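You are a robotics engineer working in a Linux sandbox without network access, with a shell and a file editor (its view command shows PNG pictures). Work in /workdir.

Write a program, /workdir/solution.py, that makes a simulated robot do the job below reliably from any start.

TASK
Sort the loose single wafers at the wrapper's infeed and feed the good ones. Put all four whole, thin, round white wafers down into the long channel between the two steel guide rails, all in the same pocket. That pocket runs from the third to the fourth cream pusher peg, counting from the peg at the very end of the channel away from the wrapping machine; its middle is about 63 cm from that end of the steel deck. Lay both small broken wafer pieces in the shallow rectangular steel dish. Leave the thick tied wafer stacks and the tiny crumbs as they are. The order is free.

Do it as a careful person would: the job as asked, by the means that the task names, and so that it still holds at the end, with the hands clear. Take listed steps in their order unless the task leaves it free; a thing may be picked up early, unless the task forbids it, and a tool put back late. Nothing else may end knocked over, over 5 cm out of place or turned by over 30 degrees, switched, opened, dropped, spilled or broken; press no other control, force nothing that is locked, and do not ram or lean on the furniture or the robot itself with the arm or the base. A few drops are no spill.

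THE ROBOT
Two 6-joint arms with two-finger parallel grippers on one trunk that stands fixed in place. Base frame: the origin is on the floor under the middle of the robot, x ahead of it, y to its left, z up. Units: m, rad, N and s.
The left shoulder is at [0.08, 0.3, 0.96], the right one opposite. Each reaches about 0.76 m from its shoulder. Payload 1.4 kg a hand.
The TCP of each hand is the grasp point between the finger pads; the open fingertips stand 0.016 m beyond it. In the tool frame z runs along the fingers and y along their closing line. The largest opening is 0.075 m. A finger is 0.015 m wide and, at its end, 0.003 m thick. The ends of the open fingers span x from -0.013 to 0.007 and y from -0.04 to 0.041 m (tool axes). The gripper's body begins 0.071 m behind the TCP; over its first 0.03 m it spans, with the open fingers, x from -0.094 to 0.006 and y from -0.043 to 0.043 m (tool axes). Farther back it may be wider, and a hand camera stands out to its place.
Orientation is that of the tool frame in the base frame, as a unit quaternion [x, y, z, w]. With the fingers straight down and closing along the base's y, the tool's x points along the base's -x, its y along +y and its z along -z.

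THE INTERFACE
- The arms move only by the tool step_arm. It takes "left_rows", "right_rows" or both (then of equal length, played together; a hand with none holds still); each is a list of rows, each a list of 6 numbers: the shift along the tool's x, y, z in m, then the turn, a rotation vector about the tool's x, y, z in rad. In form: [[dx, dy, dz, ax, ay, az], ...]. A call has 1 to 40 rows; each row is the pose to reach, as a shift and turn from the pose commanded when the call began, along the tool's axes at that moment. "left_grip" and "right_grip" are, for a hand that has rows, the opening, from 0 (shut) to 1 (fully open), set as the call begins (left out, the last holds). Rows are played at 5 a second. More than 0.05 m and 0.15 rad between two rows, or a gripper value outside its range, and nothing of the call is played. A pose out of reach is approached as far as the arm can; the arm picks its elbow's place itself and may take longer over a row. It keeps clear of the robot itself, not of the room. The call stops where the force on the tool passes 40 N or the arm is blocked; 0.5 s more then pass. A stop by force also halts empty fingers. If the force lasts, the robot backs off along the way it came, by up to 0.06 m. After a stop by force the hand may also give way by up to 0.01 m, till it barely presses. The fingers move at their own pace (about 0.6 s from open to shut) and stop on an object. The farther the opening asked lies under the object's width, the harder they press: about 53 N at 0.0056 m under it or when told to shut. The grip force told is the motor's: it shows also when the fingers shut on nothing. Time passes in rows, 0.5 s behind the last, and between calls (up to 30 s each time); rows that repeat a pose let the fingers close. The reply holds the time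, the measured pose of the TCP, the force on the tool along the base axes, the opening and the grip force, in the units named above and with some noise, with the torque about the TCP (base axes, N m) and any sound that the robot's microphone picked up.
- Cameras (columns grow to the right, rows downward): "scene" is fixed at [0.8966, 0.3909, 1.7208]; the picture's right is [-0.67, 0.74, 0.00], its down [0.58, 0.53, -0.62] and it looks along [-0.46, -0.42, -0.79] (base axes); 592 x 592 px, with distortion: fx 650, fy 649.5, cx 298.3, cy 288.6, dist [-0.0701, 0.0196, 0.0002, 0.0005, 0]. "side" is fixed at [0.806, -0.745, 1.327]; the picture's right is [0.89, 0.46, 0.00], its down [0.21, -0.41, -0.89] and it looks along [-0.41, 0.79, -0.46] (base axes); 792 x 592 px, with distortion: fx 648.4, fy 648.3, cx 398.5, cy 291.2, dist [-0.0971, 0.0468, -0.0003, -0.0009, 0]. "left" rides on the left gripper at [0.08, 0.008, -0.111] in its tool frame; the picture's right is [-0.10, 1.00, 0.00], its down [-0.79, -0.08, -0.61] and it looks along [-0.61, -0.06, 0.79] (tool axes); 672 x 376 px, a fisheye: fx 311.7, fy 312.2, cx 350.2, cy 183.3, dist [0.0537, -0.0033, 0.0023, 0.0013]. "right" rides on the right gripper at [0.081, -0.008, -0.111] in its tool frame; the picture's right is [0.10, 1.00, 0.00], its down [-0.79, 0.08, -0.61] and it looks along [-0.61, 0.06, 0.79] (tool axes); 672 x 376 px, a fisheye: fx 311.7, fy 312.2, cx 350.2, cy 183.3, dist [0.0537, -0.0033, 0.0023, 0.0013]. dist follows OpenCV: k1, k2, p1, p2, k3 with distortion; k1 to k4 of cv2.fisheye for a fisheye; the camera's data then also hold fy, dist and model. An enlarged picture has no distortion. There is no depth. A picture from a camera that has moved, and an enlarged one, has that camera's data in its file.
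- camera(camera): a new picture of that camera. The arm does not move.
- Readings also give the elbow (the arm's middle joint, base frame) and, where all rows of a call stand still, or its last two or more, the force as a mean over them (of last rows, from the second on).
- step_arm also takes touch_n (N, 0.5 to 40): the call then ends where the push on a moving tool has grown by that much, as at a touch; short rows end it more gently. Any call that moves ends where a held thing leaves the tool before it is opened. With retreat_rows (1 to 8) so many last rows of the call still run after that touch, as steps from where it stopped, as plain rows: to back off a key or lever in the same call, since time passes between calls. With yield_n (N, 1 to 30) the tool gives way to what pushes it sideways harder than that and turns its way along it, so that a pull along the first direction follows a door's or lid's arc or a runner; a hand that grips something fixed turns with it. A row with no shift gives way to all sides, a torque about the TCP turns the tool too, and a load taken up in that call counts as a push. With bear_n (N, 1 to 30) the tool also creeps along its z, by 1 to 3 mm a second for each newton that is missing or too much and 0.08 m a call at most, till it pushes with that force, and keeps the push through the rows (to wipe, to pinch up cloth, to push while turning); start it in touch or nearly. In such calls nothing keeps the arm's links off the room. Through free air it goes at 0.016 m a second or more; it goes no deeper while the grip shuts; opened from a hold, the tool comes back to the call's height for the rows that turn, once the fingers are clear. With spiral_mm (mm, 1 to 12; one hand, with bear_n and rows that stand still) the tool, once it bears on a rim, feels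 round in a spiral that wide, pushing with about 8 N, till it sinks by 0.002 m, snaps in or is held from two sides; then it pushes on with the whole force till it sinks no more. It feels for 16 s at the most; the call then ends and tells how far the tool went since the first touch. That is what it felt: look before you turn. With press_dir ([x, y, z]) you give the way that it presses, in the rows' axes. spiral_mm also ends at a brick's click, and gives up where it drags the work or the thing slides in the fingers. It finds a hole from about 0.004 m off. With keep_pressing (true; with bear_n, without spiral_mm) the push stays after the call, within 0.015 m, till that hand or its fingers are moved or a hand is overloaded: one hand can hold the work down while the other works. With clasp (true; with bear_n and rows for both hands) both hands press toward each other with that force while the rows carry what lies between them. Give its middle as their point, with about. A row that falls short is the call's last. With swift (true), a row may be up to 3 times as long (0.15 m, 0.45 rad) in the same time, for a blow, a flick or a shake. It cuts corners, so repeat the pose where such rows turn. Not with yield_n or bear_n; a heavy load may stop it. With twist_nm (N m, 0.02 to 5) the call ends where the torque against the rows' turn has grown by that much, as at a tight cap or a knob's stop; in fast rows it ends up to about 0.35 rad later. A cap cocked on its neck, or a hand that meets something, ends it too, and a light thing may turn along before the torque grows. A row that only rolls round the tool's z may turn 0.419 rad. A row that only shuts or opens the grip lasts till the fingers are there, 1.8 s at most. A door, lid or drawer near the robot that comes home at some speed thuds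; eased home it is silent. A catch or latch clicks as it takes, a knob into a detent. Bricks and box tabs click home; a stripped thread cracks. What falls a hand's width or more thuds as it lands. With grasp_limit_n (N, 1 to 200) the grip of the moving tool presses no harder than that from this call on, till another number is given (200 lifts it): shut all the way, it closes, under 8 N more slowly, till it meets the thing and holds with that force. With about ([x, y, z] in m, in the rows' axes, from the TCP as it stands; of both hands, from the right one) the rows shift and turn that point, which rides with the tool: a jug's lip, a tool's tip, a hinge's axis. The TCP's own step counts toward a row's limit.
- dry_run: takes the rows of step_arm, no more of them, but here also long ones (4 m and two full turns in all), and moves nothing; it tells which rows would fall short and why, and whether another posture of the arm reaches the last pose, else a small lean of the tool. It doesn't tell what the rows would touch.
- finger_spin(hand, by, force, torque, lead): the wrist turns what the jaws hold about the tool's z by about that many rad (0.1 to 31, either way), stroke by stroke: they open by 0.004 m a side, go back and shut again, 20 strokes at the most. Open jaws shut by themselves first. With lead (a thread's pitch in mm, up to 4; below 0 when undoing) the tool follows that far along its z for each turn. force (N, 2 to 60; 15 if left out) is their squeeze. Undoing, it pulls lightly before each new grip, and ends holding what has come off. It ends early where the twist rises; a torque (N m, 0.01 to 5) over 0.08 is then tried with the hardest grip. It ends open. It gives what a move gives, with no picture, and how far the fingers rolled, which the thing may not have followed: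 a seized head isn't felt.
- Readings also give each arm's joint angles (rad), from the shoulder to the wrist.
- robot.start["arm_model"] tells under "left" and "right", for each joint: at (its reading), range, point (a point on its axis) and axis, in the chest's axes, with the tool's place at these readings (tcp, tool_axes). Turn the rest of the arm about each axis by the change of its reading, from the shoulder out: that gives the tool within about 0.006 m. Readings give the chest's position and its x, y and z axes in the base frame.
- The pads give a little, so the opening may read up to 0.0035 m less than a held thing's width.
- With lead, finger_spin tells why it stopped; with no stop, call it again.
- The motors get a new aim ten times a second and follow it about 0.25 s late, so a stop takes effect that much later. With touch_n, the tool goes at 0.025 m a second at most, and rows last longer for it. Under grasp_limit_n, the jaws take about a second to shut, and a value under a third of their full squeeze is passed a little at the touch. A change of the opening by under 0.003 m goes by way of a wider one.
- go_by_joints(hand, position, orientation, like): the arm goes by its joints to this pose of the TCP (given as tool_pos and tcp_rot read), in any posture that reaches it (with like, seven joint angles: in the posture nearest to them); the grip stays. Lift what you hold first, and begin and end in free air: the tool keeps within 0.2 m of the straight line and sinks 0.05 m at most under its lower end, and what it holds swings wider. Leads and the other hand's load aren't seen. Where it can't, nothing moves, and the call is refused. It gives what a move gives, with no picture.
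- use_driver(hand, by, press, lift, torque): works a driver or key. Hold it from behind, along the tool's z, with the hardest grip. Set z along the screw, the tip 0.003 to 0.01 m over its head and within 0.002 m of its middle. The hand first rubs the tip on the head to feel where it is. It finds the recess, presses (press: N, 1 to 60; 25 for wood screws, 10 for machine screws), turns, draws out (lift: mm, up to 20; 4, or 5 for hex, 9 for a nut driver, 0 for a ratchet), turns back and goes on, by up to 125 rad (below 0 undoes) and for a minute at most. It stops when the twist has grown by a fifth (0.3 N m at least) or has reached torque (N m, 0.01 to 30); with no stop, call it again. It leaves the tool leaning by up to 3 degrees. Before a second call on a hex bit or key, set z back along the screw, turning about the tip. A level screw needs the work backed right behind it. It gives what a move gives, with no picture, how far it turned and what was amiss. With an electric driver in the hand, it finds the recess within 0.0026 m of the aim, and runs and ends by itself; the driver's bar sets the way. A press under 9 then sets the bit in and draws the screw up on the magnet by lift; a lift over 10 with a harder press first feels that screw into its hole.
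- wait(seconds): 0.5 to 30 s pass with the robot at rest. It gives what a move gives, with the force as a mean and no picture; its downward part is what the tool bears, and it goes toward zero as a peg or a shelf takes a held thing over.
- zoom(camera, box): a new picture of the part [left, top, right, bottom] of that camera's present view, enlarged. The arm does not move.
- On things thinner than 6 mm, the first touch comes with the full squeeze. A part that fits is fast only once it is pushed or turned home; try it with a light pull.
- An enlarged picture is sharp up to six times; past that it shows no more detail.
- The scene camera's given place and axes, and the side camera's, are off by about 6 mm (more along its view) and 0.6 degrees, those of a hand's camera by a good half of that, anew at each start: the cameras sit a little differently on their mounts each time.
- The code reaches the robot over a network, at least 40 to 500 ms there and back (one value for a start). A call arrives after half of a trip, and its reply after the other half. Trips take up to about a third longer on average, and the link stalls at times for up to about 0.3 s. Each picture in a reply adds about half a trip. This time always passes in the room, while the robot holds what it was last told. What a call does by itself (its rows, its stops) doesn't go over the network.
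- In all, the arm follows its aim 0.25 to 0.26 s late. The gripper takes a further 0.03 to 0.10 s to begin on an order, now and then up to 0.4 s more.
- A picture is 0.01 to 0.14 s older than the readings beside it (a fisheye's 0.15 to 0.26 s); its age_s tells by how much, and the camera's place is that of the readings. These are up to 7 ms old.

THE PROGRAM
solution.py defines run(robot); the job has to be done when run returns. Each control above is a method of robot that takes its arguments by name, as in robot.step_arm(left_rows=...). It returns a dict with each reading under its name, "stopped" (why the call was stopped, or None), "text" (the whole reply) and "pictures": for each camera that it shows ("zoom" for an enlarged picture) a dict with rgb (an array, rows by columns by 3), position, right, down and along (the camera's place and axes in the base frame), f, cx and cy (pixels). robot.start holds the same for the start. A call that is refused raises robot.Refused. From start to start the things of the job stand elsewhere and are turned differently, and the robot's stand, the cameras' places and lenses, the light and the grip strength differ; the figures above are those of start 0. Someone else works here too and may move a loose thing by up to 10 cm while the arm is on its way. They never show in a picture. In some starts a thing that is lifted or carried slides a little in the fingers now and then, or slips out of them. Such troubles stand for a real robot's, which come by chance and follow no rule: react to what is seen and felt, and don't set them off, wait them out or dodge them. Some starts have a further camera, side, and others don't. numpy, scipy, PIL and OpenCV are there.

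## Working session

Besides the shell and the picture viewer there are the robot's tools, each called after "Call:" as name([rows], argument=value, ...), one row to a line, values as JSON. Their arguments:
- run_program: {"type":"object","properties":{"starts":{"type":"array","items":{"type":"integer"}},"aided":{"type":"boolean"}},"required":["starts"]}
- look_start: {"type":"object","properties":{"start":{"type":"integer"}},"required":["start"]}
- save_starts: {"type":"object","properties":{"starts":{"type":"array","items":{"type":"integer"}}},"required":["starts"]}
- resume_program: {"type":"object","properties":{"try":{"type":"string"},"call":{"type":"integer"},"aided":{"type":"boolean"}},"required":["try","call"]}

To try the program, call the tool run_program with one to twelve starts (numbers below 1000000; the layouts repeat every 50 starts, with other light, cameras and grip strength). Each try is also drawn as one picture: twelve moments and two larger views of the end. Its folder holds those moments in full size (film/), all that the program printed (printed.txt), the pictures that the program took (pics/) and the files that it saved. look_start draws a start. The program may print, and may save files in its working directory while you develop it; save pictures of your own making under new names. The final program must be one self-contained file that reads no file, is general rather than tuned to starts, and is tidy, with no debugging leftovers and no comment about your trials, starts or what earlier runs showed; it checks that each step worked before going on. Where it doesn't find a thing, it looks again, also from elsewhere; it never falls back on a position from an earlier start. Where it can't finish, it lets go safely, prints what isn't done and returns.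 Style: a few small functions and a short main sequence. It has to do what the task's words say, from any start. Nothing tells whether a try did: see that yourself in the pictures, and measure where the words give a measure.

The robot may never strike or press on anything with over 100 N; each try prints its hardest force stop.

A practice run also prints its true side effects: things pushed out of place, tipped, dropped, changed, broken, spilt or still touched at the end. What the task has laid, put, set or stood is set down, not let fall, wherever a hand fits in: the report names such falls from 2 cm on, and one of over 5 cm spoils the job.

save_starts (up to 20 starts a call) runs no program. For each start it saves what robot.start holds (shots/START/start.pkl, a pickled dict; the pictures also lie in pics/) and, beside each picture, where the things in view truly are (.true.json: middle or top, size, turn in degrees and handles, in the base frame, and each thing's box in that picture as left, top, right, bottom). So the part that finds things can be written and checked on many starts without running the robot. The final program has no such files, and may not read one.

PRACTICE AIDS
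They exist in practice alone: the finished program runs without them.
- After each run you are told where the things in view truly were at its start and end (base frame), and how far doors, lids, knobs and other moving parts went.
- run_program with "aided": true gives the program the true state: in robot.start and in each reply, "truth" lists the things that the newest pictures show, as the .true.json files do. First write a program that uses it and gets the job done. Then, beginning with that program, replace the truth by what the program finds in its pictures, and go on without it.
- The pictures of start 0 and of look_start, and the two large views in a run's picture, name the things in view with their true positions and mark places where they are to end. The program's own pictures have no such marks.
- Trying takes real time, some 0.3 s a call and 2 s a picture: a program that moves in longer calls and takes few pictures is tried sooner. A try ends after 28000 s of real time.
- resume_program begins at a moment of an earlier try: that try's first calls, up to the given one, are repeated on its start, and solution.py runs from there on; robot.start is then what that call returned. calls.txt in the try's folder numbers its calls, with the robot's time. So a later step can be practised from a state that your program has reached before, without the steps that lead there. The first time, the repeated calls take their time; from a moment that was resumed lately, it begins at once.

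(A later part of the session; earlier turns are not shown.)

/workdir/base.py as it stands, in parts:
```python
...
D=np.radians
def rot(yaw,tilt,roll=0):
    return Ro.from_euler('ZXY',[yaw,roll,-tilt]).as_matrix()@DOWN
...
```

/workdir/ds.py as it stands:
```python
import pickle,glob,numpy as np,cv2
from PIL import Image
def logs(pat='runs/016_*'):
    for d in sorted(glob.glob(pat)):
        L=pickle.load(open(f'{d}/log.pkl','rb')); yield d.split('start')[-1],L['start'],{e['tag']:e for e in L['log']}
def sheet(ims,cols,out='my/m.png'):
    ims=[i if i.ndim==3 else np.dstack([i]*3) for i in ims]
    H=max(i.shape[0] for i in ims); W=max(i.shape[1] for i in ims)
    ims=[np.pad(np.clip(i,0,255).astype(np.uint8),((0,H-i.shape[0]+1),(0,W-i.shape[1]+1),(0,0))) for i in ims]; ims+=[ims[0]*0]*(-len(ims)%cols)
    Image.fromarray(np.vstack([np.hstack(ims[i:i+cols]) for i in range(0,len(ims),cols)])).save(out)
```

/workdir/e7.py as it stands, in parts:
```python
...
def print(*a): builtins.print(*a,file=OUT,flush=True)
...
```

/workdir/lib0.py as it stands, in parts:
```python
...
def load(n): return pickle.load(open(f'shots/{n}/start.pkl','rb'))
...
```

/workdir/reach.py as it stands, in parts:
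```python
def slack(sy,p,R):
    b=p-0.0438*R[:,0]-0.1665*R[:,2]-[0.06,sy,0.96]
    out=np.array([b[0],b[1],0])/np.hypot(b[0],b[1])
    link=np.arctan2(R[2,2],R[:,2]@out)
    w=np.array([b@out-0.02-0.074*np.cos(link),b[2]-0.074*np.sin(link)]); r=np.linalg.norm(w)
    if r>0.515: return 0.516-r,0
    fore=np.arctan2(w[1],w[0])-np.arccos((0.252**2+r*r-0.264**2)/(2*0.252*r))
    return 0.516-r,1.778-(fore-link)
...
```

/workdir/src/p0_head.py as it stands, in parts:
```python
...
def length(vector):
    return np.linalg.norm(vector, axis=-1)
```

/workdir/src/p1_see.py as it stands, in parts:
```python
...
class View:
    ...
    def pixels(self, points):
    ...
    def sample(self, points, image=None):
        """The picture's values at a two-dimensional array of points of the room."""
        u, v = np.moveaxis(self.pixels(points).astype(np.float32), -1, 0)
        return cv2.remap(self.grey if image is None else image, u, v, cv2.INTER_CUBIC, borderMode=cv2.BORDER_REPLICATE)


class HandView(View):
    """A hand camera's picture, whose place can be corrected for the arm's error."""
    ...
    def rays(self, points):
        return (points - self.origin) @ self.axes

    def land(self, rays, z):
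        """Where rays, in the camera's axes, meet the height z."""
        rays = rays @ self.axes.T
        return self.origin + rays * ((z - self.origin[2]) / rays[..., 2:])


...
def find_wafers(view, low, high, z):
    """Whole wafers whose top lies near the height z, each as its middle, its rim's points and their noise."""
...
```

```bash
cd /workdir; for f in src/p3_mount.py src/p4_things.py src/p5_fit.py ts.py; do echo "#### $f"; cat $f; done
```

```text
#### src/p3_mount.py
def find_mount(views):
    """How far a hand's camera sits from its given place (tool axes), from the outline of the open fingertips."""
    outline = [(x, 0.0375, 0.016, 0, -1, 0) for x in np.linspace(-0.003, 0.006, 8)]
    outline += [(0.007, y, 0.016, 1, 0, 0) for y in (0.0385, 0.039, 0.0395)]
    outline += [(0.007, 0.0405 + 0.14 * s, 0.016 - s, 0.5, 0.8, 0) for s in np.linspace(0.002, 0.024, 10)]
    outline = np.concatenate([outline, np.multiply(outline, [1, -1, 1] * 2)])
    view = views[-1].correct(np.zeros(6), np.zeros(3))
    light = np.mean([np.log(each.grey + 10) for each in views], 0)
    best = np.zeros(3)
    for step, blur in ((0.0012, 0.0011), (0.0003, 0.0006)):
        shifts = best + step * np.mgrid[-10:11, -10:11, -12:13].reshape(3, -1).T
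        edge = outline[:, :3] - shifts[:, None]
        outer, inner = (view.sample(view.tcp + (edge + side * blur * outline[:, 3:]) @ view.tool.T, light)
                        for side in (1, -1))
        best = shifts[np.tanh((outer - inner) / 0.5).sum(1).argmax()]
    return best


#### src/p4_things.py
def find_pieces(view, low, high, z):
    """Broken pieces: plain white convex patches of a fitting size with a sharp edge all round, best first."""
    step = 0.0007
    points = grid(low, high, z, step)
    grey = view.sample(points) * view.sees(points)
    found = []
    for level in np.arange(90, 250, 8):
        for contour in cv2.findContours((grey > level).astype(np.uint8), cv2.RETR_LIST, cv2.CHAIN_APPROX_NONE)[0]:
            area = cv2.contourArea(contour)
            if not 0.0006 < area * step ** 2 < 0.0014 or area < 0.88 * cv2.contourArea(cv2.convexHull(contour)):
                continue
            outline = points[contour[:, 0, 1], contour[:, 0, 0]]
            middle = outline.mean(0)
            uv = view.pixels(outline)
            normal = (np.roll(uv, 4, 0) - np.roll(uv, -4, 0))[:, ::-1] * [1, -1]
            normal *= np.sign(np.sum(normal * (uv - uv.mean(0)))) / (length(normal)[:, None] + 1e-9)
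            across = (uv[:, None] + np.array([-1.5, 1.5, 4])[:, None] * normal[:, None]).astype(np.float32)
            inner, outer, beyond = cv2.remap(view.grey, across, None, cv2.INTER_LINEAR).T
            face = view.sample(middle + np.array([0.2, 0.4, 0.6])[:, None, None] * (outline - middle))
            white = np.median(face)
            sharp = np.percentile((inner - outer) - np.maximum(outer - beyond, 0), 25) / white
            rough = np.percentile(np.abs(face - white), 90) / white
            if sharp > 0.2 and rough < 0.05 and length(outline - middle).max() < 0.04:
                found.append((sharp, middle, outline))
    found.sort(key=lambda piece: -piece[0])
    return [piece[1:] for i, piece in enumerate(found) if all(length(piece[1] - other[1]) > 0.018 for other in found[:i])]


def find_dish(view, low, high):
    """Middle, yaw and clearness of the dish: the rectangle whose four sides best follow edges in the picture."""
    step = 0.002
    best = (None, 0, 0)
    for yaw in np.radians(np.arange(-30, 31, 2)):
        middle = np.append(np.add(low, high) / 2, 0)
        reach = np.subtract(high, low) / 2 + 0.13
        points = middle + grid(-reach, reach, DISH_RIM, step) @ turn(yaw * UP).T
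        light = np.log(view.sample(points) + 20)
        rows, columns = np.round(DISH_HALF / step).astype(int)
        sides = []
        for axis, (away, along) in enumerate(((rows, columns), (columns, rows))):
            line = light - np.maximum(np.roll(light, 2, axis), np.roll(light, -2, axis))
            line = ndimage.maximum_filter1d(np.tanh(line / 0.15), 3, axis) * view.sees(points)
            line = ndimage.uniform_filter1d(line, 2 * along - 14, 1 - axis)
            sides += [np.roll(line, away, axis), np.roll(line, -away, axis)]
        score = np.sort(sides, 0)[:3].mean(0) * np.all((points[..., :2] > low) & (points[..., :2] < high), -1)
        if score.max() > best[2]:
            best = (points.reshape(-1, 3)[score.argmax()], yaw, score.max())
    return best


#### src/p5_fit.py
def fit_error(arm, wafers, known=(), pegs=None):
    """Adjusts the arm's error until the wafers' rims are level circles of the right size at their known places,
    and the pegs stand a pitch apart along y. Wafers come as (view, middle, rim, noise), pegs as (view, tops)."""
    rims = [(view, view.rays(rim), 2 * noise, middle[2]) for view, middle, rim, noise in wafers]
    peg_rays = pegs[0].rays(pegs[1][1:]) if pegs else None
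    views = {wafer[0] for wafer in wafers} | ({pegs[0]} if pegs else set())

    def misfit(values):
        error, middles = values[:6], values[6:].reshape(-1, 2)
        for view in views:
            view.correct(error, arm.mount)
        terms = [(error - arm.prior) / arm.doubt]
        for (view, rays, noise, z), middle in zip(rims, middles):
            terms.append((length(view.land(rays, z)[:, :2] - middle) - RADIUS) / noise)
        for index, place in known:
            off = (middles[index] - place[:2]) / 0.0012
            terms.append(off * np.sqrt(4 * np.log1p(off @ off / 4) / (off @ off + 1e-9)))
        if pegs:
            tops = pegs[0].land(peg_rays, PEG_TOP)[:, :2] - np.outer(range(3), [0, PEG_PITCH])
            terms.append((tops - tops.mean(0)).ravel() / 0.001)
        return np.concatenate(terms)

    values = least_squares(misfit, np.concatenate([arm.error] + [wafer[1][:2] for wafer in wafers]), x_scale=0.01).x
    misfit(values)
    arm.error = values[:6]
    middles = [np.append(middle, rim[3]) for middle, rim in zip(values[6:].reshape(-1, 2), rims)]
    return middles, pegs[0].land(peg_rays, PEG_TOP) if pegs else None


#### ts.py
from ds import *
exec(''.join(open(f).read() for f in sorted(glob.glob('src/p[0-5]*.py'))))
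GT=pickle.load(open('gt.pkl','rb'))
class A: pass
def HV(e): return HandView(e['pic'],e['p'],e['R'])
FIRST=np.array([.008]*3+[.06]*3); LATER=np.array([.003,.003,.004]+[.012]*3)
def look(a,v,known,lo,hi,gate):
    a.prior=a.error.copy(); v.correct(a.error,a.mount)
    for it in range(3):
        F=find_wafers(v,lo,hi,.884)
        F=[f for f in F if np.percentile(f[2],90)<0.002]
        K=[(i,k) for i,f in enumerate(F) for k in known if length(k-f[0])<gate]
        M,_=fit_error(a,[(v,*f) for f in F],K)
    a.doubt=LATER
    return M
def cmp(n,e,v,off):
    o,Q=GT[n,e['tag']]; ax=Q@v.given[1]
    tipc=(e['p']+e['R']@[.007,0,.016]-v.given[0]-e['R']@a.mount)@v.given[1]
    d=(v.origin+v.axes@tipc-off)-(o+ax@tipc)
    return f"{e['tag']} {(d*1e3).round().astype(int)} {np.degrees(Rotation.from_matrix(v.axes@ax.T).as_rotvec()).round(1)}"
for n,s,E in logs():
    pk=np.array([t for t in s['truth'] if t['name']=='tail feed pocket'][0]['top']); x0=s['right_tool_pos'][0]
    W=[np.array(t['centre'])+[0,0,.002] for t in s['truth'] if t['name']=='single sago wafer']
    a=A(); a.error=np.zeros(6); a.doubt=FIRST; va,vb=HV(E['rA']),HV(E['rB']); a.mount=find_mount([va,vb])
    lo,hi=(x0+0.03,-0.5),(x0+0.26,0.3)
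    M=look(a,va,[],lo,hi,0); vb.correct(a.error,a.mount)
    x=np.median([m[0] for m in M])
    pegs=find_pegs(vb,(x+0.08,-0.9),(x+0.32,0.3))
    if pegs is None: print(n,'NO PEGS',len(M)); continue
    end=length(pegs[2:].mean(0)-channel_end(vb,pegs))
    a.prior=np.zeros(6); a.doubt=FIRST
    M,P=fit_error(a,[(va,*f) for f in find_wafers(va,lo,hi,.884)],(),(vb,pegs)); a.doubt=LATER
    pocket=P.mean(0)+[0,PEG_PITCH/2,0]; off=(pocket-pk)*[1,1,0]
    print(n,'end %.3f'%end,'pocket err',(off[:2]*1e3).round(1),'wafers rel',[((m-off-min(W,key=lambda w:length(w-m)))[:2]*1e3).round().astype(int).tolist() for m in M],cmp(n,E['rA'],va,off))
    lo,hi=(pocket[0]-.28,pocket[1]-.45),(pocket[0]-.14,pocket[1]+.3)
    o=[]
    for tag in ('rw0','rw2','rw3'):
        v=HV(E[tag]); m=look(a,v,M,lo,hi,.04); o.append(f'{len(m)} '+cmp(n,E[tag],v,off))
    a=A(); a.error=np.zeros(6); a.doubt=FIRST; a.mount=find_mount([HV(E['lA']),HV(E['lB'])])
    for tag in ('lA','lw0','lw2'):
        v=HV(E[tag]); m=look(a,v,M,lo,hi,.04); o.append(f'{len(m)} '+cmp(n,E[tag],v,off))
    print('    ',' | '.join(o))
```

```bash
cd /workdir; for f in base.py reach.py e4.py e7.py ds.py lm.py; do echo "#### $f"; cat $f; done
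```

```text
#### base.py
import numpy as np, time, pickle, cv2
from scipy.spatial.transform import Rotation as Ro
DOWN=np.diag([-1.,1,-1])
D=np.radians
def rot(yaw,tilt,roll=0):
    return Ro.from_euler('ZXY',[yaw,roll,-tilt]).as_matrix()@DOWN
def angles(R):
    a=Ro.from_matrix(R@DOWN).as_euler('ZXY',degrees=True); return np.array([a[0],-a[2],a[1]]).round(1)
TIP=np.array([0.0,0,0.016])
LOG=[]
class Arm:
    def __init__(s,robot,hand):
        s.robot,s.hand=robot,hand; s.take(robot.start); s.cp,s.cR=s.p.copy(),s.R.copy(); s.sy=.3 if hand=='left' else -.3
    def take(s,r):
        h=s.hand; s.r=r; s.p=np.array(r[h+'_tool_pos']); s.R=Ro.from_quat(r[h+'_tcp_rot']).as_matrix(); s.q=np.array(r[h+'_joint angles']); s.w=r[h+'_gripper_width']; s.F=r[h+'_wrist_force']
    def az(s,p): return np.arctan2(p[1]-s.sy,p[0]-.06)
    def jump(s,tip,R):
        p=np.asarray(tip)-R@TIP
        s.take(s.robot.go_by_joints(hand=s.hand,position=list(map(float,p)),orientation=list(map(float,Ro.from_matrix(R).as_quat())))); s.cp,s.cR=p,R
    def move(s,tip,R=None,step=0.03,grip=None,hold=0,**kw):
        R=s.cR if R is None else R
        p=np.asarray(tip)-R@TIP
        d=s.cR.T@(p-s.cp); a=Ro.from_matrix(s.cR.T@R).as_rotvec()
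        n=int(min(40-hold,max(1,np.ceil(np.linalg.norm(d)/step),np.ceil(np.linalg.norm(a)/0.12))))
        rows=[list(map(float,np.r_[d,a]*min(1,(i+1)/n))) for i in range(n+hold)]
        kw[s.hand+'_rows']=rows
        if grip is not None: kw[s.hand+'_grip']=float(grip)
        r=s.robot.step_arm(**kw); s.take(r); s.cp,s.cR=p,R
        if r['stopped']: print('STOP',r['stopped']); s.cp,s.cR=s.p.copy(),s.R.copy()
        return r
    @property
    def tip(s): return s.p+s.R@TIP
    @property
    def ctip(s): return s.cp+s.cR@TIP
    def say(s,tag=''):
        print(tag,s.hand,'cmd',s.ctip.round(4),angles(s.cR),'tip',s.tip.round(4),angles(s.R),'w',s.w,'gf',s.r[s.hand+'_grip_force'],'F',s.F,'q',s.q, [l for l in s.r['text'].split('\n') if 'sound' in l or 'hear' in l or 'short' in l])
    def look(s,tag='',cam=None,box=None):
        r=s.robot.camera(camera=cam or s.hand) if box is None else s.robot.zoom(camera=cam or s.hand,box=[float(b) for b in box])
        p=list(r['pictures'].values())[0]
        LOG.append(dict(tag=tag,hand=s.hand,cam=cam or s.hand,pic=p,p=s.p,R=s.R,q=s.q,w=s.w,truth=r.get('truth'),cp=s.cp,cR=s.cR)); return p,r.get('truth')
def dump(robot):
    pickle.dump(dict(log=LOG,start=robot.start),open('log.pkl','wb'))
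def things(T,name): return sorted([t for t in T if t['name']==name],key=lambda t:t.get('centre',t.get('top'))[1])
#### reach.py
def slack(sy,p,R):
    b=p-0.0438*R[:,0]-0.1665*R[:,2]-[0.06,sy,0.96]
    out=np.array([b[0],b[1],0])/np.hypot(b[0],b[1])
    link=np.arctan2(R[2,2],R[:,2]@out)
    w=np.array([b@out-0.02-0.074*np.cos(link),b[2]-0.074*np.sin(link)]); r=np.linalg.norm(w)
    if r>0.515: return 0.516-r,0
    fore=np.arctan2(w[1],w[0])-np.arccos((0.252**2+r*r-0.264**2)/(2*0.252*r))
    return 0.516-r,1.778-(fore-link)
def least_tilt(a,tip,yaw,lo=0):
    for t in range(lo,80):
        R=rot(yaw,D(t)); s=slack(a.sy,np.array(tip)-R@TIP,R)
        if s[0]>0.008 and s[1]>0.06: return t
#### e4.py
OUT=open('out.txt','w')
import builtins
def print(*a): builtins.print(*a,file=OUT,flush=True)
TIP[:]=[0.012,0.0025,0.0155]
def box_at(p,X,half):
    u,v=project(p,X); return [u-half,v-half*.75,u+half,v+half*.75]
class C: 
    R=np.eye(3); t=np.zeros(3)
def calib(a):
    a.robot.wait(seconds=0.5) if 0 else None
    p,T=a.look(); x,res,n,q,P=fit(LOG[-1],T)
    r=Ro.from_rotvec(x[3:]).as_matrix(); tipt=a.p+x[:3]+r@a.R@TIP
    C.R=a.R.T@r@a.R; C.t=tipt-a.tip
    Rt=a.R@C.R
    print('  true tip',tipt.round(4),angles(Rt),'fingers z',(tipt-Rt[:,1]*.0375)[2].round(4),(tipt+Rt[:,1]*.0375)[2].round(4),'res %.2f'%res,[ (t['centre'],t['tilt']) for t in things(T,'single sago wafer')][:1])
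    return T
def servo(a,tip,R,n=3,axes=(1,1,1),**kw):
    tip=np.array(tip)-C.t; R=R@C.R.T
    for i in range(n):
        e=(tip-a.tip)*axes; er=Ro.from_matrix(R@a.R.T).as_rotvec()
        if np.linalg.norm(e)<0.0007 and np.linalg.norm(er)<0.005: break
        a.move(a.ctip+e,Ro.from_rotvec(er).as_matrix()@a.cR,hold=1,**kw)
    a.say('servo')

def pick(a,w,tilt):
    R=rot(a.az(w)*0.5,D(tilt)); f=rot(a.az(w)*.5,0)@[-1,0,0]
    a.move(w-0.03*f+[0,0,0.06],R,hold=2,grip=1)
    T=calib(a); w=min([np.array(t['centre']) for t in things(T,'single sago wafer')],key=lambda c:np.linalg.norm(c-w))
    servo(a,w-0.022*f+[0,0,0.015],R); T=calib(a); w=min([np.array(t['centre']) for t in things(T,'single sago wafer')],key=lambda c:np.linalg.norm(c-w))
    servo(a,w-0.022*f+[0,0,0.004],R)
    a.move(a.ctip+[0,0,-0.004],hold=1); a.say('down'); calib(a)
    for i in range(4):
        d=(w-a.tip-C.t)@f
        if d<0.002: break
        a.move(a.ctip+f*d,step=0.004,hold=1); a.say('fwd')
    calib(a)
    a.move(a.ctip,grip=0,hold=6,grasp_limit_n=15); a.say('shut')
def run(robot):
    a=Arm(robot,'right'); S=robot.start['pictures']['side']
    w=np.array(things(robot.start['truth'],'single sago wafer')[0]['centre'])
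    a.move(a.tip+[0,0,0.1])
    pick(a,w,30)
    a.move(a.ctip+[0,0,0.09],step=0.01); a.say('lift')
    pk=np.array([0.75,-0.115,0.88])
    R=rot(D(5),D(62))@C.R.T
    a.move(pk+[-0.17,0,0.085],rot(D(5),D(50))@C.R.T,step=0.02)
    a.move(pk+[0,0,0.085]-C.t,R,step=0.02,hold=1); a.say('over')
    def tell():
        p,T=a.look(cam='side',box=box_at(S,pk+[-0.06,0,0.04],120)); print([t for t in things(T,'single sago wafer') if t['centre'][0]>0.7])
    tell(); a.look()
    for z in (0.05,0.035,0.02,0.005,-0.01):
        a.move(pk+[0,0,z]-C.t,R,step=0.005,hold=1); a.say('down'); tell()
    a.look(); a.look(cam='scene')
    a.move(a.ctip,grip=1,hold=4); a.say('open'); tell()
    a.move(a.ctip+[-0.03,0,0.08],step=0.01); a.say('up'); tell()
    dump(robot)
#### e7.py
OUT=open('out.txt','w')
import builtins
def print(*a): builtins.print(*a,file=OUT,flush=True)
TIP[:]=[0.01,0.0,0.016]
def go(a,tag,tip,yaw,lo,grip=1):
    t=least_tilt(a,tip,yaw,lo)
    if t is None or t>60: print('skip',tag); return
    a.move(tip,rot(yaw,D(t)),hold=2,grip=grip,step=0.045); a.say(tag); a.look(tag)
def run(robot):
    r,l=Arm(robot,'right'),Arm(robot,'left'); x0=r.p[0]
    T=robot.start['truth']; W=[np.array(t['centre']) for t in things(T,'single sago wafer')]; P=[np.array(t['centre']) for t in things(T,'broken wafer')]
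    for a in (r,l): a.move(a.tip+[0,0,0.12],rot(0,D(15)),step=0.045)
    go(r,'rA',[x0+.05,-0.2,1.10],0,24)
    go(r,'rB',[x0+.12,-0.3,1.12],0,30)
    go(r,'rC',[x0+.03,-0.05,1.08],0,22)
    for i,w in enumerate(W):
        y=r.az(w)*.5; go(r,'rw%d'%i,w+rot(y,0)@[0.03,0,0]+[0,0,0.035 if i%2 else 0.02],y,30)
    r.move(r.ctip+[0,0,0.05])
    r.move([x0+.02,-0.3,1.03],rot(0,D(15)),step=0.045)
    go(l,'lA',[x0+.02,0.12,1.06],0,20)
    go(l,'lB',[x0+.02,0.28,1.06],0,20)
    go(l,'lC',[x0+.12,0.1,1.12],0,30)
    for i,w in enumerate(P[::-1]+W[-1:]):
        y=l.az(w)*.5; go(l,'lw%d'%i,w+rot(y,0)@[0.02,0,0]+[0,0,0.045],y,25)
    dump(robot)
#### ds.py
import pickle,glob,numpy as np,cv2
from PIL import Image
def logs(pat='runs/016_*'):
    for d in sorted(glob.glob(pat)):
        L=pickle.load(open(f'{d}/log.pkl','rb')); yield d.split('start')[-1],L['start'],{e['tag']:e for e in L['log']}
def sheet(ims,cols,out='my/m.png'):
    ims=[i if i.ndim==3 else np.dstack([i]*3) for i in ims]
    H=max(i.shape[0] for i in ims); W=max(i.shape[1] for i in ims)
    ims=[np.pad(np.clip(i,0,255).astype(np.uint8),((0,H-i.shape[0]+1),(0,W-i.shape[1]+1),(0,0))) for i in ims]; ims+=[ims[0]*0]*(-len(ims)%cols)
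    Image.fromarray(np.vstack([np.hstack(ims[i:i+cols]) for i in range(0,len(ims),cols)])).save(out)
#### lm.py
import pickle,sys,cv2,numpy as np
from PIL import Image
def logm(d,out,cols=3,tags=None,scale=1.0):
    L=pickle.load(open(d+'/log.pkl','rb'))['log']; ims=[]
    for e in L:
        if tags and e['tag'] not in tags: continue
        im=cv2.resize(e['pic']['rgb'][::-1,::-1].copy(),(int(672*scale),int(376*scale)),interpolation=cv2.INTER_AREA); cv2.putText(im,str(e['tag']),(3,14),0,0.5,(255,255,0),1); ims.append(im)
    ims+=[ims[0]*0]*(-len(ims)%cols)
    Image.fromarray(np.vstack([np.hstack(ims[i:i+cols]) for i in range(0,len(ims),cols)])).save(out)
if __name__=='__main__': logm(sys.argv[1],'my/m.png',3,sys.argv[3:] or None,float(sys.argv[2]))
```

```bash
cd /workdir; time python3 ts.py
```

```text
102 end 0.568 pocket err [ 3.5 -8.5] wafers rel [[-7, 11], [-4, 11], [-3, 11], [-6, 11]] rA [-8 12  1] [ 0.  -0.5 -0.9]
     3 rw0 [-6 12  0] [-0.2 -0.5 -0.8] | 4 rw2 [-5 11  0] [ 0.2 -0.4 -0.8] | 3 rw3 [-3 10 -1] [ 0.1 -0.7 -0.8] | 4 lA [-1 15  1] [-0.1  0.2 -0.7] | 3 lw0 [-1 11  1] [ 0.3 -0.1 -0.8] | 4 lw2 [-3 11  1] [ 0.2 -0.1 -0.7]
105 end 0.581 pocket err [ 4.4 -4.7] wafers rel [[-5, 9], [-6, 9], [-8, 9], [-3, 9]] rA [-5  7 -2] [ 0.7  0.3 -0.4]
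     4 rw0 [-6 11  0] [-0.1  0.3 -0.8] | 4 rw2 [-5  9  0] [ 0.1  0.2 -0.8] | 3 rw3 [-4  9  0] [ 0.2  0.1 -0.7] | 4 lA [-3 12 -2] [-0.2 -0.4 -1. ] | 3 lw0 [ 0  8 -1] [ 0.  -0.5 -1. ] | 4 lw2 [-1  9 -1] [ 0.  -0.3 -1.1]
107 end 0.561 pocket err [ 2.9 -1.6] wafers rel [[-4, -3], [-4, -3], [-4, -3], [-4, -3]] rA [-6 -1  0] [-0.3 -0.3 -0.2]
     3 rw0 [-4 -2  1] [-0.2 -0.5 -0.1] | 4 rw2 [-4 -3  0] [-0.1 -0.5 -0. ] | 3 rw3 [-5 -3  0] [-0.1 -0.7  0. ] | 4 lA [-8 -3 -3] [-0.2 -0.9  0.2] | 3 lw0 [-7 -4  1] [ 0.2 -1.   0.2] | 4 lw2 [-6 -3  0] [ 0.3 -1.   0.4]
24 NO PEGS 5
29 end 0.568 pocket err [ 4.4 -5.8] wafers rel [[-4, 7], [-2, 8], [-3, 7], [-2, 8]] rA [-6  9  1] [ 0.1 -0.5 -0.6]
     3 rw0 [-4  8  0] [-0.2 -0.2 -0.6] | 5 rw2 [-4  7  2] [ 0.3  0.3 -0.3] | 3 rw3 [-3  7  0] [ 0.1 -0.3 -0.3] | 5 lA [-21   7  25] [ 2.8 -0.5  1.4] | 3 lw0 [-13   6   4] [ 0.9 -1.   1.8] | 4 lw2 [-6  6  0] [ 0.4 -0.8  1. ]
58 NO PEGS 5
60 end 0.593 pocket err [ 7.9 -2.1] wafers rel [[-8, 1], [-8, 0], [-8, 1], [-8, 0]] rA [-10   2   4] [-0.5  0.4 -0.5]
     4 rw0 [-10   0   1] [-0.2  0.  -0.4] | 5 rw2 [-8  0  0] [ 0.1 -0.5 -0.2] | 3 rw3 [-8  1  0] [-0.1 -0.1 -0.2] | 4 lA [-8  1 -2] [-0.2 -0.3 -0.2] | 3 lw0 [-6 -2  0] [ 0.2 -0.5 -0.3] | 4 lw2 [-7 -1 -1] [ 0.1 -0.2 -0.1]
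64 end 0.555 pocket err [ 3.4 -2.4] wafers rel [[-5, -1], [-5, -1], [-5, -1], [-5, -1]] rA [-6  0  0] [-0.2 -0.2 -0.3]
     4 rw0 [-6  0  1] [-0.2 -0.2 -0.3] | 4 rw2 [-6 -1  1] [0.2 0.1 0. ] | 3 rw3 [-5 -1  0] [-0.1 -0.2 -0.1] | 4 lA [-7  0 -3] [-0.1 -1.  -0.2] | 3 lw0 [-5 -4  0] [ 0.2 -1.  -0.1] | 4 lw2 [-6 -1  0] [ 0.1 -0.8  0. ]
70 end 0.559 pocket err [-0.4 -1.8] wafers rel [[2, 3], [2, 3], [2, 3], [2, 3]] rA [-4  2 -1] [ 0.1 -1.1  0.1]
     3 rw0 [2 4 1] [-0.4 -0.6 -0. ] | 4 rw2 [ 2  3 -1] [-0.  -0.6  0.1] | 3 rw3 [ 1  2 -1] [-0.1 -0.7 -0. ] | 4 lA [ 0  2 -3] [-0.2 -0.7  0.1] | 3 lw0 [0 1 0] [ 0.1 -0.9  0. ] | 4 lw2 [ 2  1 -1] [ 0.2 -0.7  0.2]
73 end 0.577 pocket err [ 3.9 -4.1] wafers rel [[-4, 4], [-5, 4], [-4, 4], [-6, 3]] rA [-7  4  1] [-0.1 -0.1 -0.4]
     4 rw0 [-6  5  1] [-0.3 -0.  -0.5] | 4 rw2 [-5  4  0] [-0.  -0.2 -0.5] | 3 rw3 [-4  4  1] [-0.1  0.  -0.5] | 5 lA [  8   9 -11] [-1.8  0.6 -1.7] | 3 lw0 [ 4  2 -2] [-0.1  0.1 -1.8] | 4 lw2 [-1  2 -2] [-0.  -0.3 -0.9]
real	0m18.561s
user	0m17.203s
sys	0m1.765s
```

View /workdir/start0/pics/000_scene.png

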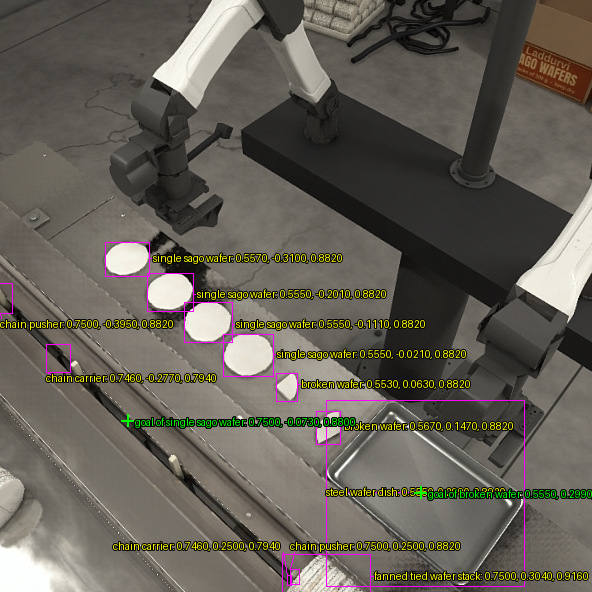

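```bash
cd /workdir; cat > tw3.py <<'EOF'
from ds import *
import sys
exec(''.join(open(f).read() for f in sorted(glob.glob('src/p[0-5]*.py'))))
GT=pickle.load(open('gt.pkl','rb'))
def HV(e): return HandView(e['pic'],e['p'],e['R'])
rows=[];ims=[]
for n,s,E in logs():
    W=[np.array(t['centre'])+[0,0,.002] for t in s['truth'] if t['name']=='single sago wafer']
    x0=s['right_tool_pos'][0]
    for tag,e in E.items():
        v=HV(e); o,Q=GT[n,tag]; vt=HV(e); vt.origin=o; vt.axes=Q@vt.given[1]
        F=find_wafers(v,(x0+0.0,-0.5),(x0+0.3,0.4),.884)
        for m,rim,noise in F:
            mt=vt.land(v.rays(m),.884); d=min(length(mt-w) for w in W)
            # features
            face=v.sample(m+RADIUS*np.array([0.1,0.3,0.5,0.7])[None,:,None]*SPOKES[:,None])
            white=np.median(face); rough=np.percentile(np.abs(face-white),90)/white
            uv=v.pixels(rim); c=v.pixels(m)
            sp=(rim-m)/length(rim-m)[:,None]
            tang=v.pixels(rim+0.001*np.cross(UP,sp))-uv; nn=tang[:,::-1]*[1,-1]; nn*=np.sign(np.sum(nn*(uv-c),1))[:,None]/length(nn)[:,None]
            ac=(uv[:,None]+np.array([-4,-1.5,1.5,4])[:,None]*nn[:,None]).astype(np.float32)
            a,b,c_,d_=cv2.remap(v.grey,ac,None,cv2.INTER_LINEAR).T
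            sharp=np.percentile((b-c_)-np.abs(a-b),30)/white
            rows.append((d<0.012,n,tag,len(rim),round(white),round(rough,3),round(sharp,2),round(np.median(noise)*1e3,2),round(np.percentile(noise,90)*1e3,2),round(d,3)))
            if d>0.012:
                im=e['pic']['rgb'].copy()
                for u in uv: cv2.circle(im,tuple(int(x) for x in u),1,(255,0,0),-1)
                im=im[::-1,::-1].copy(); cv2.putText(im,f'{n} {tag}',(3,14),0,.6,(255,255,0),1); ims.append(cv2.resize(im,None,fx=.55,fy=.55,interpolation=cv2.INTER_AREA))
for r in rows:
    if not r[0]: print(r[1:])
G=np.array([r[3:] for r in rows if r[0]],float); print(len(G))
for p in (0,1,5,50,95,99,100): print(p,np.percentile(G,p,axis=0).round(3))
sheet(ims[:20],4)
EOF
python3 tw3.py | sed 's/np.float[0-9]*//g'
```

```text
('102', 'rA', 29, 134, (0.134), (0.06), (1.1), (1.38), (0.156))
('102', 'rC', 27, 130, (0.097), (0.08), (1.35), (1.69), (0.152))
('102', 'rw2', 28, 86, (1.756), (0.03), (0.99), (1.65), (0.131))
('102', 'lw0', 30, 163, (0.304), (0.04), (1.25), (2.0), (0.128))
('102', 'lw1', 35, 166, (0.187), (0.13), (0.82), (1.11), (0.141))
('102', 'lw2', 29, 188, (0.461), (0.13), (0.76), (0.86), (0.159))
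('105', 'lA', 29, 141, (0.147), (0.05), (1.37), (1.8), (0.158))
('105', 'lB', 27, 124, (0.128), (0.06), (1.05), (1.34), (0.139))
('107', 'rw0', 39, 206, (0.037), (0.15), (1.64), (2.4), (0.134))
('107', 'lC', 31, 93, (0.063), (0.13), (1.05), (1.28), (0.081))
('107', 'lw0', 28, 198, (0.318), (0.11), (1.6), (2.33), (0.139))
('107', 'lw1', 33, 215, (0.079), (0.11), (0.86), (1.21), (0.134))
('107', 'lw1', 35, 221, (0.237), (0.17), (1.62), (2.3), (0.145))
('24', 'rC', 27, 245, (0.005), (0.15), (1.1), (1.39), (0.207))
('24', 'rw1', 35, 242, (0.099), (0.16), (2.1), (2.99), (0.076))
('24', 'rw2', 32, 232, (0.068), (0.26), (1.9), (2.74), (0.073))
('24', 'rw2', 28, 219, (0.041), (0.34), (0.87), (1.13), (0.013))
('24', 'rw2', 29, 227, (0.012), (0.2), (0.84), (1.05), (0.014))
('24', 'rw2', 32, 228, (0.008), (0.32), (0.96), (1.73), (0.017))
('24', 'rw3', 42, 239, (0.011), (0.26), (1.73), (2.49), (0.17))
('24', 'rw3', 28, 226, (0.034), (0.36), (0.81), (1.03), (0.012))
('24', 'lB', 33, 177, (0.076), (0.12), (2.34), (3.06), (0.16))
('24', 'lC', 28, 148, (0.181), (0.01), (1.59), (1.98), (0.161))
('29', 'rw2', 31, 90, (1.228), (0.1), (1.08), (1.68), (0.143))
('29', 'lB', 36, 134, (0.52), (0.06), (1.98), (2.68), (0.096))
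('29', 'lw1', 36, 168, (0.065), (0.16), (2.24), (3.0), (0.121))
('29', 'lw1', 30, 156, (0.245), (0.08), (1.01), (1.31), (0.149))
('58', 'rC', 28, 129, (0.114), (0.08), (1.22), (1.53), (0.274))
('58', 'rw2', 39, 187, (0.046), (0.13), (1.12), (1.67), (0.156))
('58', 'rw2', 30, 158, (0.208), (0.01), (2.04), (3.01), (0.196))
('58', 'rw3', 36, 185, (0.134), (0.12), (1.13), (1.63), (0.158))
('58', 'rw3', 41, 177, (0.04), (0.14), (1.06), (1.51), (0.157))
('58', 'lw2', 27, 205, (0.191), (0.1), (0.95), (1.44), (0.159))
('60', 'rC', 27, 140, (0.173), (0.1), (1.08), (1.35), (0.155))
('60', 'rC', 28, 146, (0.194), (0.04), (1.2), (1.53), (0.265))
('60', 'rw1', 41, 223, (0.037), (0.12), (0.92), (1.46), (0.142))
('60', 'rw1', 30, 96, (1.65), (-0.08), (1.88), (2.43), (0.166))
('60', 'rw1', 30, 145, (0.757), (0.09), (1.05), (1.94), (0.087))
('60', 'rw2', 43, 190, (0.066), (0.1), (0.96), (1.53), (0.143))
('60', 'rw2', 32, 170, (0.581), (0.05), (1.47), (2.07), (0.142))
('60', 'rw3', 40, 189, (0.055), (0.15), (0.97), (1.51), (0.192))
('60', 'rw3', 42, 203, (0.062), (0.12), (0.97), (1.47), (0.146))
('60', 'lB', 29, 148, (0.369), (0.06), (1.43), (2.17), (0.101))
('60', 'lB', 33, 148, (0.078), (0.1), (1.76), (2.5), (0.147))
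('60', 'lB', 29, 150, (0.089), (0.1), (1.72), (2.44), (0.13))
('60', 'lC', 30, 125, (0.105), (0.06), (1.26), (1.74), (0.162))
('64', 'rA', 27, 245, (0.031), (0.16), (0.88), (1.12), (0.162))
('64', 'rC', 27, 92, (1.419), (0.26), (0.79), (0.94), (0.159))
('64', 'rC', 30, 149, (0.103), (0.05), (1.13), (1.45), (0.183))
('64', 'rw0', 35, 191, (0.03), (0.11), (1.0), (1.61), (0.16))
('64', 'rw0', 29, 186, (0.085), (0.13), (1.44), (2.03), (0.15))
('64', 'rw1', 37, 184, (0.035), (0.13), (0.97), (1.52), (0.158))
('64', 'rw1', 28, 179, (0.065), (0.13), (1.24), (1.73), (0.16))
('64', 'rw2', 41, 174, (0.061), (0.1), (1.01), (1.6), (0.158))
('64', 'rw2', 31, 190, (0.047), (0.09), (1.14), (1.66), (0.155))
('64', 'rw2', 37, 185, (0.05), (0.13), (0.93), (1.54), (0.157))
('64', 'rw2', 32, 104, (0.093), (0.15), (1.61), (2.45), (0.2))
('64', 'rw3', 37, 187, (0.044), (0.14), (0.91), (1.45), (0.158))
('64', 'rw3', 35, 186, (0.049), (0.12), (0.93), (1.38), (0.154))
('64', 'rw3', 31, 200, (0.035), (0.11), (1.03), (1.48), (0.155))
('64', 'rw3', 33, 186, (0.048), (0.14), (0.92), (1.34), (0.154))
('64', 'lA', 28, 147, (0.061), (0.12), (1.89), (2.48), (0.177))
('64', 'lB', 28, 124, (0.246), (0.11), (1.25), (1.54), (0.117))
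('64', 'lB', 33, 136, (0.104), (0.08), (1.87), (2.77), (0.172))
('70', 'rw0', 35, 167, (0.168), (0.11), (2.3), (3.22), (0.225))
('70', 'rw1', 36, 183, (0.159), (0.11), (1.99), (2.96), (0.219))
('70', 'lC', 28, 104, (0.053), (0.12), (1.13), (1.39), (0.087))
('70', 'lw1', 27, 164, (0.47), (0.07), (1.23), (1.94), (0.129))
('70', 'lw2', 28, 210, (0.38), (0.08), (1.1), (1.57), (0.18))
('70', 'lw2', 28, 150, (0.076), (0.14), (1.25), (1.95), (0.192))
('73', 'rw2', 32, 80, (2.174), (0.33), (1.31), (2.06), (0.16))
('73', 'lA', 31, 166, (0.535), (0.23), (0.73), (0.87), (0.16))
('73', 'lA', 27, 159, (0.093), (0.1), (1.09), (1.34), (0.144))
427
0 [2.70e+01 1.81e+02 2.00e-03 2.00e-01 5.60e-01 6.50e-01 0.00e+00]
1 [2.80e+01 1.87e+02 2.00e-03 2.48e-01 5.60e-01 6.70e-01 0.00e+00]
5 [3.300e+01 1.963e+02 2.000e-03 3.200e-01 5.700e-01 7.300e-01 0.000e+00]
50 [4.80e+01 2.35e+02 1.40e-02 4.40e-01 7.40e-01 9.30e-01 1.00e-03]
95 [4.800e+01 2.550e+02 5.400e-02 5.400e-01 1.307e+00 1.847e+00 3.000e-03]
99 [4.800e+01 2.550e+02 1.080e-01 5.700e-01 1.572e+00 2.385e+00 7.000e-03]
100 [4.80e+01 2.55e+02 9.98e-01 6.50e-01 2.11e+00 3.34e+00 1.20e-02]
```

View /workdir/my/m.png

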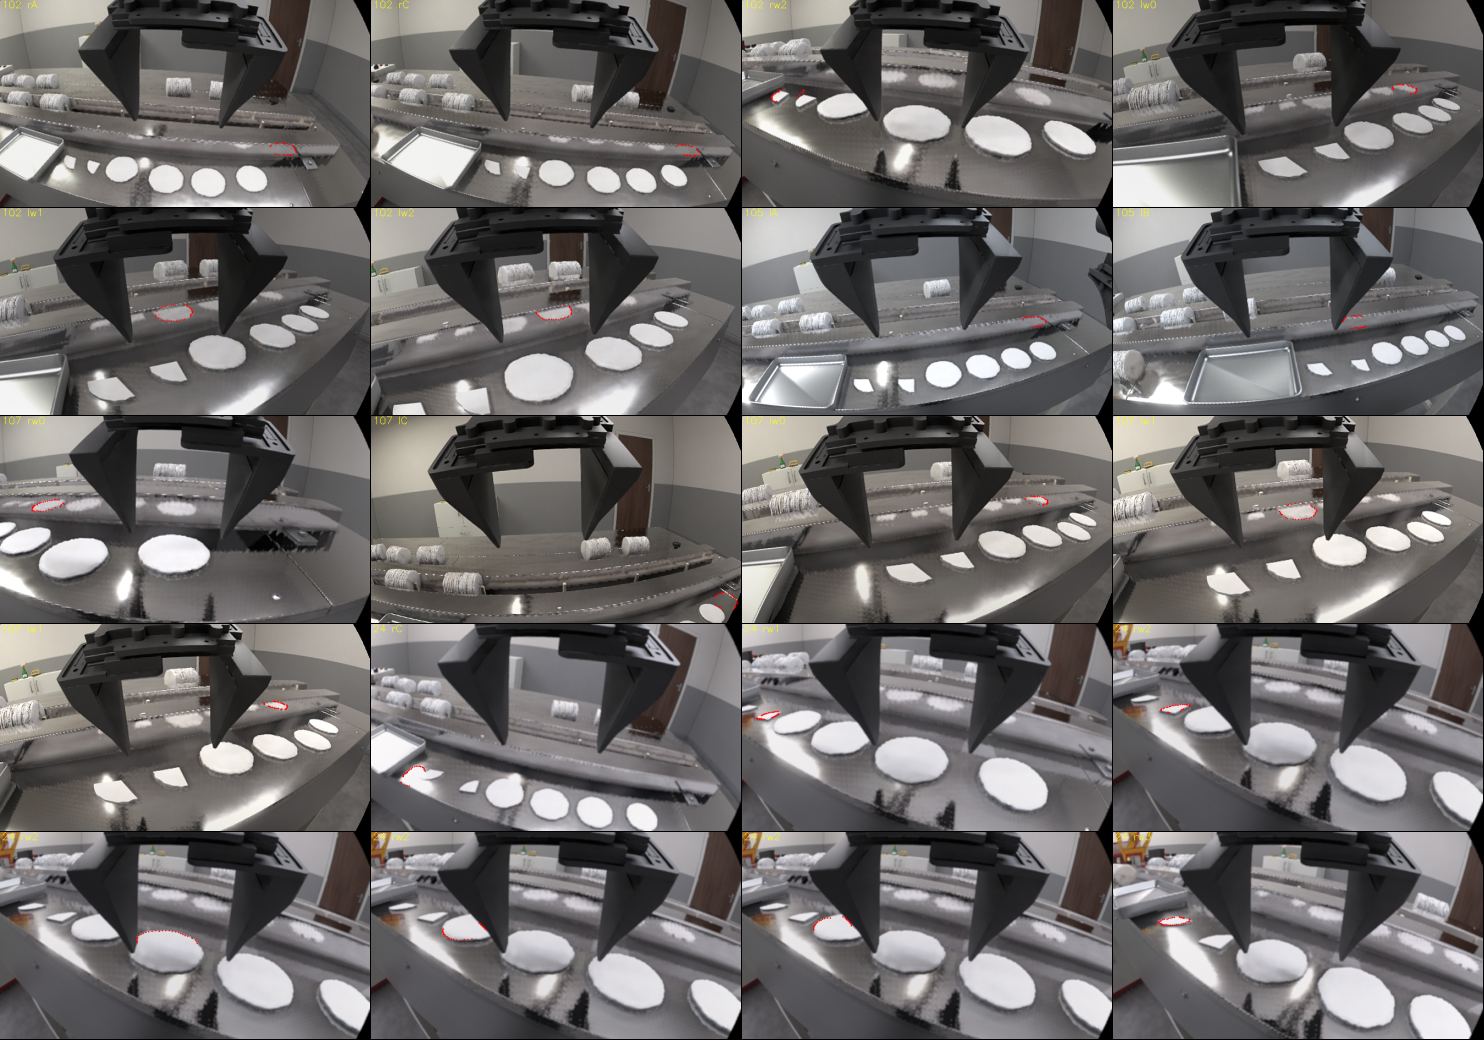

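```bash
cd /workdir; cat > pl.py <<'EOF'
from base import *
exec(open('reach.py').read())
TIP=np.array([.007,0,.016])
def tool(yaw,tilt,swing): return rot(yaw,tilt)@Ro.from_rotvec([swing,0,0]).as_matrix()
def height(R,dx):
    # lowest tip z
    zs=[0.88+0.039*abs(R[2,1])]
    for s in (-1,1):
        f=s*0.039*R[:,1]; run=(0.042+dx+f[0])/R[0,2]
        zs.append(0.925-f[2]+run*R[2,2])
    cam=R@(np.array([.083,0,-.126])-TIP); zs.append(0.88+.026-cam[2])
    return max(zs),np.argmax(zs)
for x in (.65,.75):
  for y in (-.123,-.073,-.023,.027):
    out=[]
    for mode in ('yaw','swing','both'):
      for margin in (.008,.003):
        best=None
        for sy in (-.3,.3):
            p=np.array([x,y+np.sign(sy)*.045,0])
            for a in (range(-30,31,3) if mode!='swing' else [0]):
              for s in (range(-30,31,3) if mode!='yaw' else [0]):
                for t in range(30,75):
                    R=tool(D(a),D(t),D(s)); z,k=height(R,0.0); p[2]=z
                    sl=slack(sy,p-R@TIP,R)
                    if sl[0]>margin and sl[1]>.06:
                        if best is None or z<best[0]: best=(round(z,4),int(k),sy,a,s,t)
                        break
        out.append(best)
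    print(x,y,str(out).replace('np.float64',''))
EOF
python3 pl.py
```

```text
0.65 -0.123 [((0.88), 0, -0.3, -12, 0, 37), ((0.88), 0, -0.3, -12, 0, 36), ((0.88), 0, -0.3, 0, 0, 35), ((0.88), 0, -0.3, 0, 0, 34), ((0.88), 0, -0.3, -12, 0, 37), ((0.88), 0, -0.3, -12, 0, 36)]
0.65 -0.073 [((0.88), 0, -0.3, -6, 0, 40), ((0.88), 0, -0.3, -6, 0, 39), ((0.88), 0, -0.3, 0, 0, 39), ((0.88), 0, -0.3, 0, 0, 38), ((0.88), 0, -0.3, -6, 0, 40), ((0.88), 0, -0.3, -6, 0, 39)]
0.65 -0.023 [((0.88), 0, -0.3, 0, 0, 43), ((0.88), 0, -0.3, 0, 0, 42), ((0.88), 0, -0.3, 0, 0, 43), ((0.88), 0, -0.3, 0, 0, 42), ((0.88), 0, -0.3, 0, 0, 43), ((0.88), 0, -0.3, 0, 0, 42)]
0.65 0.027 [((0.88), 0, 0.3, 0, 0, 43), ((0.88), 0, 0.3, -3, 0, 41), ((0.88), 0, 0.3, 0, 0, 43), ((0.88), 0, 0.3, 0, 0, 42), ((0.88), 0, 0.3, 0, 0, 43), ((0.88), 0, 0.3, -3, 0, 41)]
0.75 -0.123 [((0.8998), 1, -0.3, 0, 0, 59), ((0.8977), 1, -0.3, 0, 0, 57), ((0.8977), 1, -0.3, 0, -18, 57), ((0.8967), 1, -0.3, 0, -6, 56), ((0.8977), 1, -0.3, 0, -18, 57), ((0.8967), 1, -0.3, 0, -6, 56)]
0.75 -0.073 [((0.9049), 2, -0.3, 9, 0, 61), ((0.903), 2, -0.3, 6, 0, 60), ((0.9024), 3, -0.3, 0, -12, 60), ((0.8988), 2, -0.3, 0, -15, 58), ((0.9016), 3, -0.3, -3, -18, 59), ((0.8988), 2, -0.3, 0, -15, 58)]
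0.75 -0.023 [((0.9177), 3, -0.3, 24, 0, 66), ((0.9121), 3, -0.3, 24, 0, 64), ((0.9151), 3, -0.3, 0, -18, 64), ((0.9097), 3, -0.3, 0, -18, 62), ((0.9129), 3, -0.3, -12, -30, 61), ((0.9078), 3, -0.3, -12, -30, 59)]
0.75 0.027 [((0.9149), 3, 0.3, -15, 0, 65), ((0.9121), 3, 0.3, -12, 0, 64), ((0.9142), 3, 0.3, 0, 15, 64), ((0.9087), 3, 0.3, 0, 15, 62), ((0.9103), 3, 0.3, 15, 30, 60), ((0.907), 3, 0.3, 9, 24, 60)]
```

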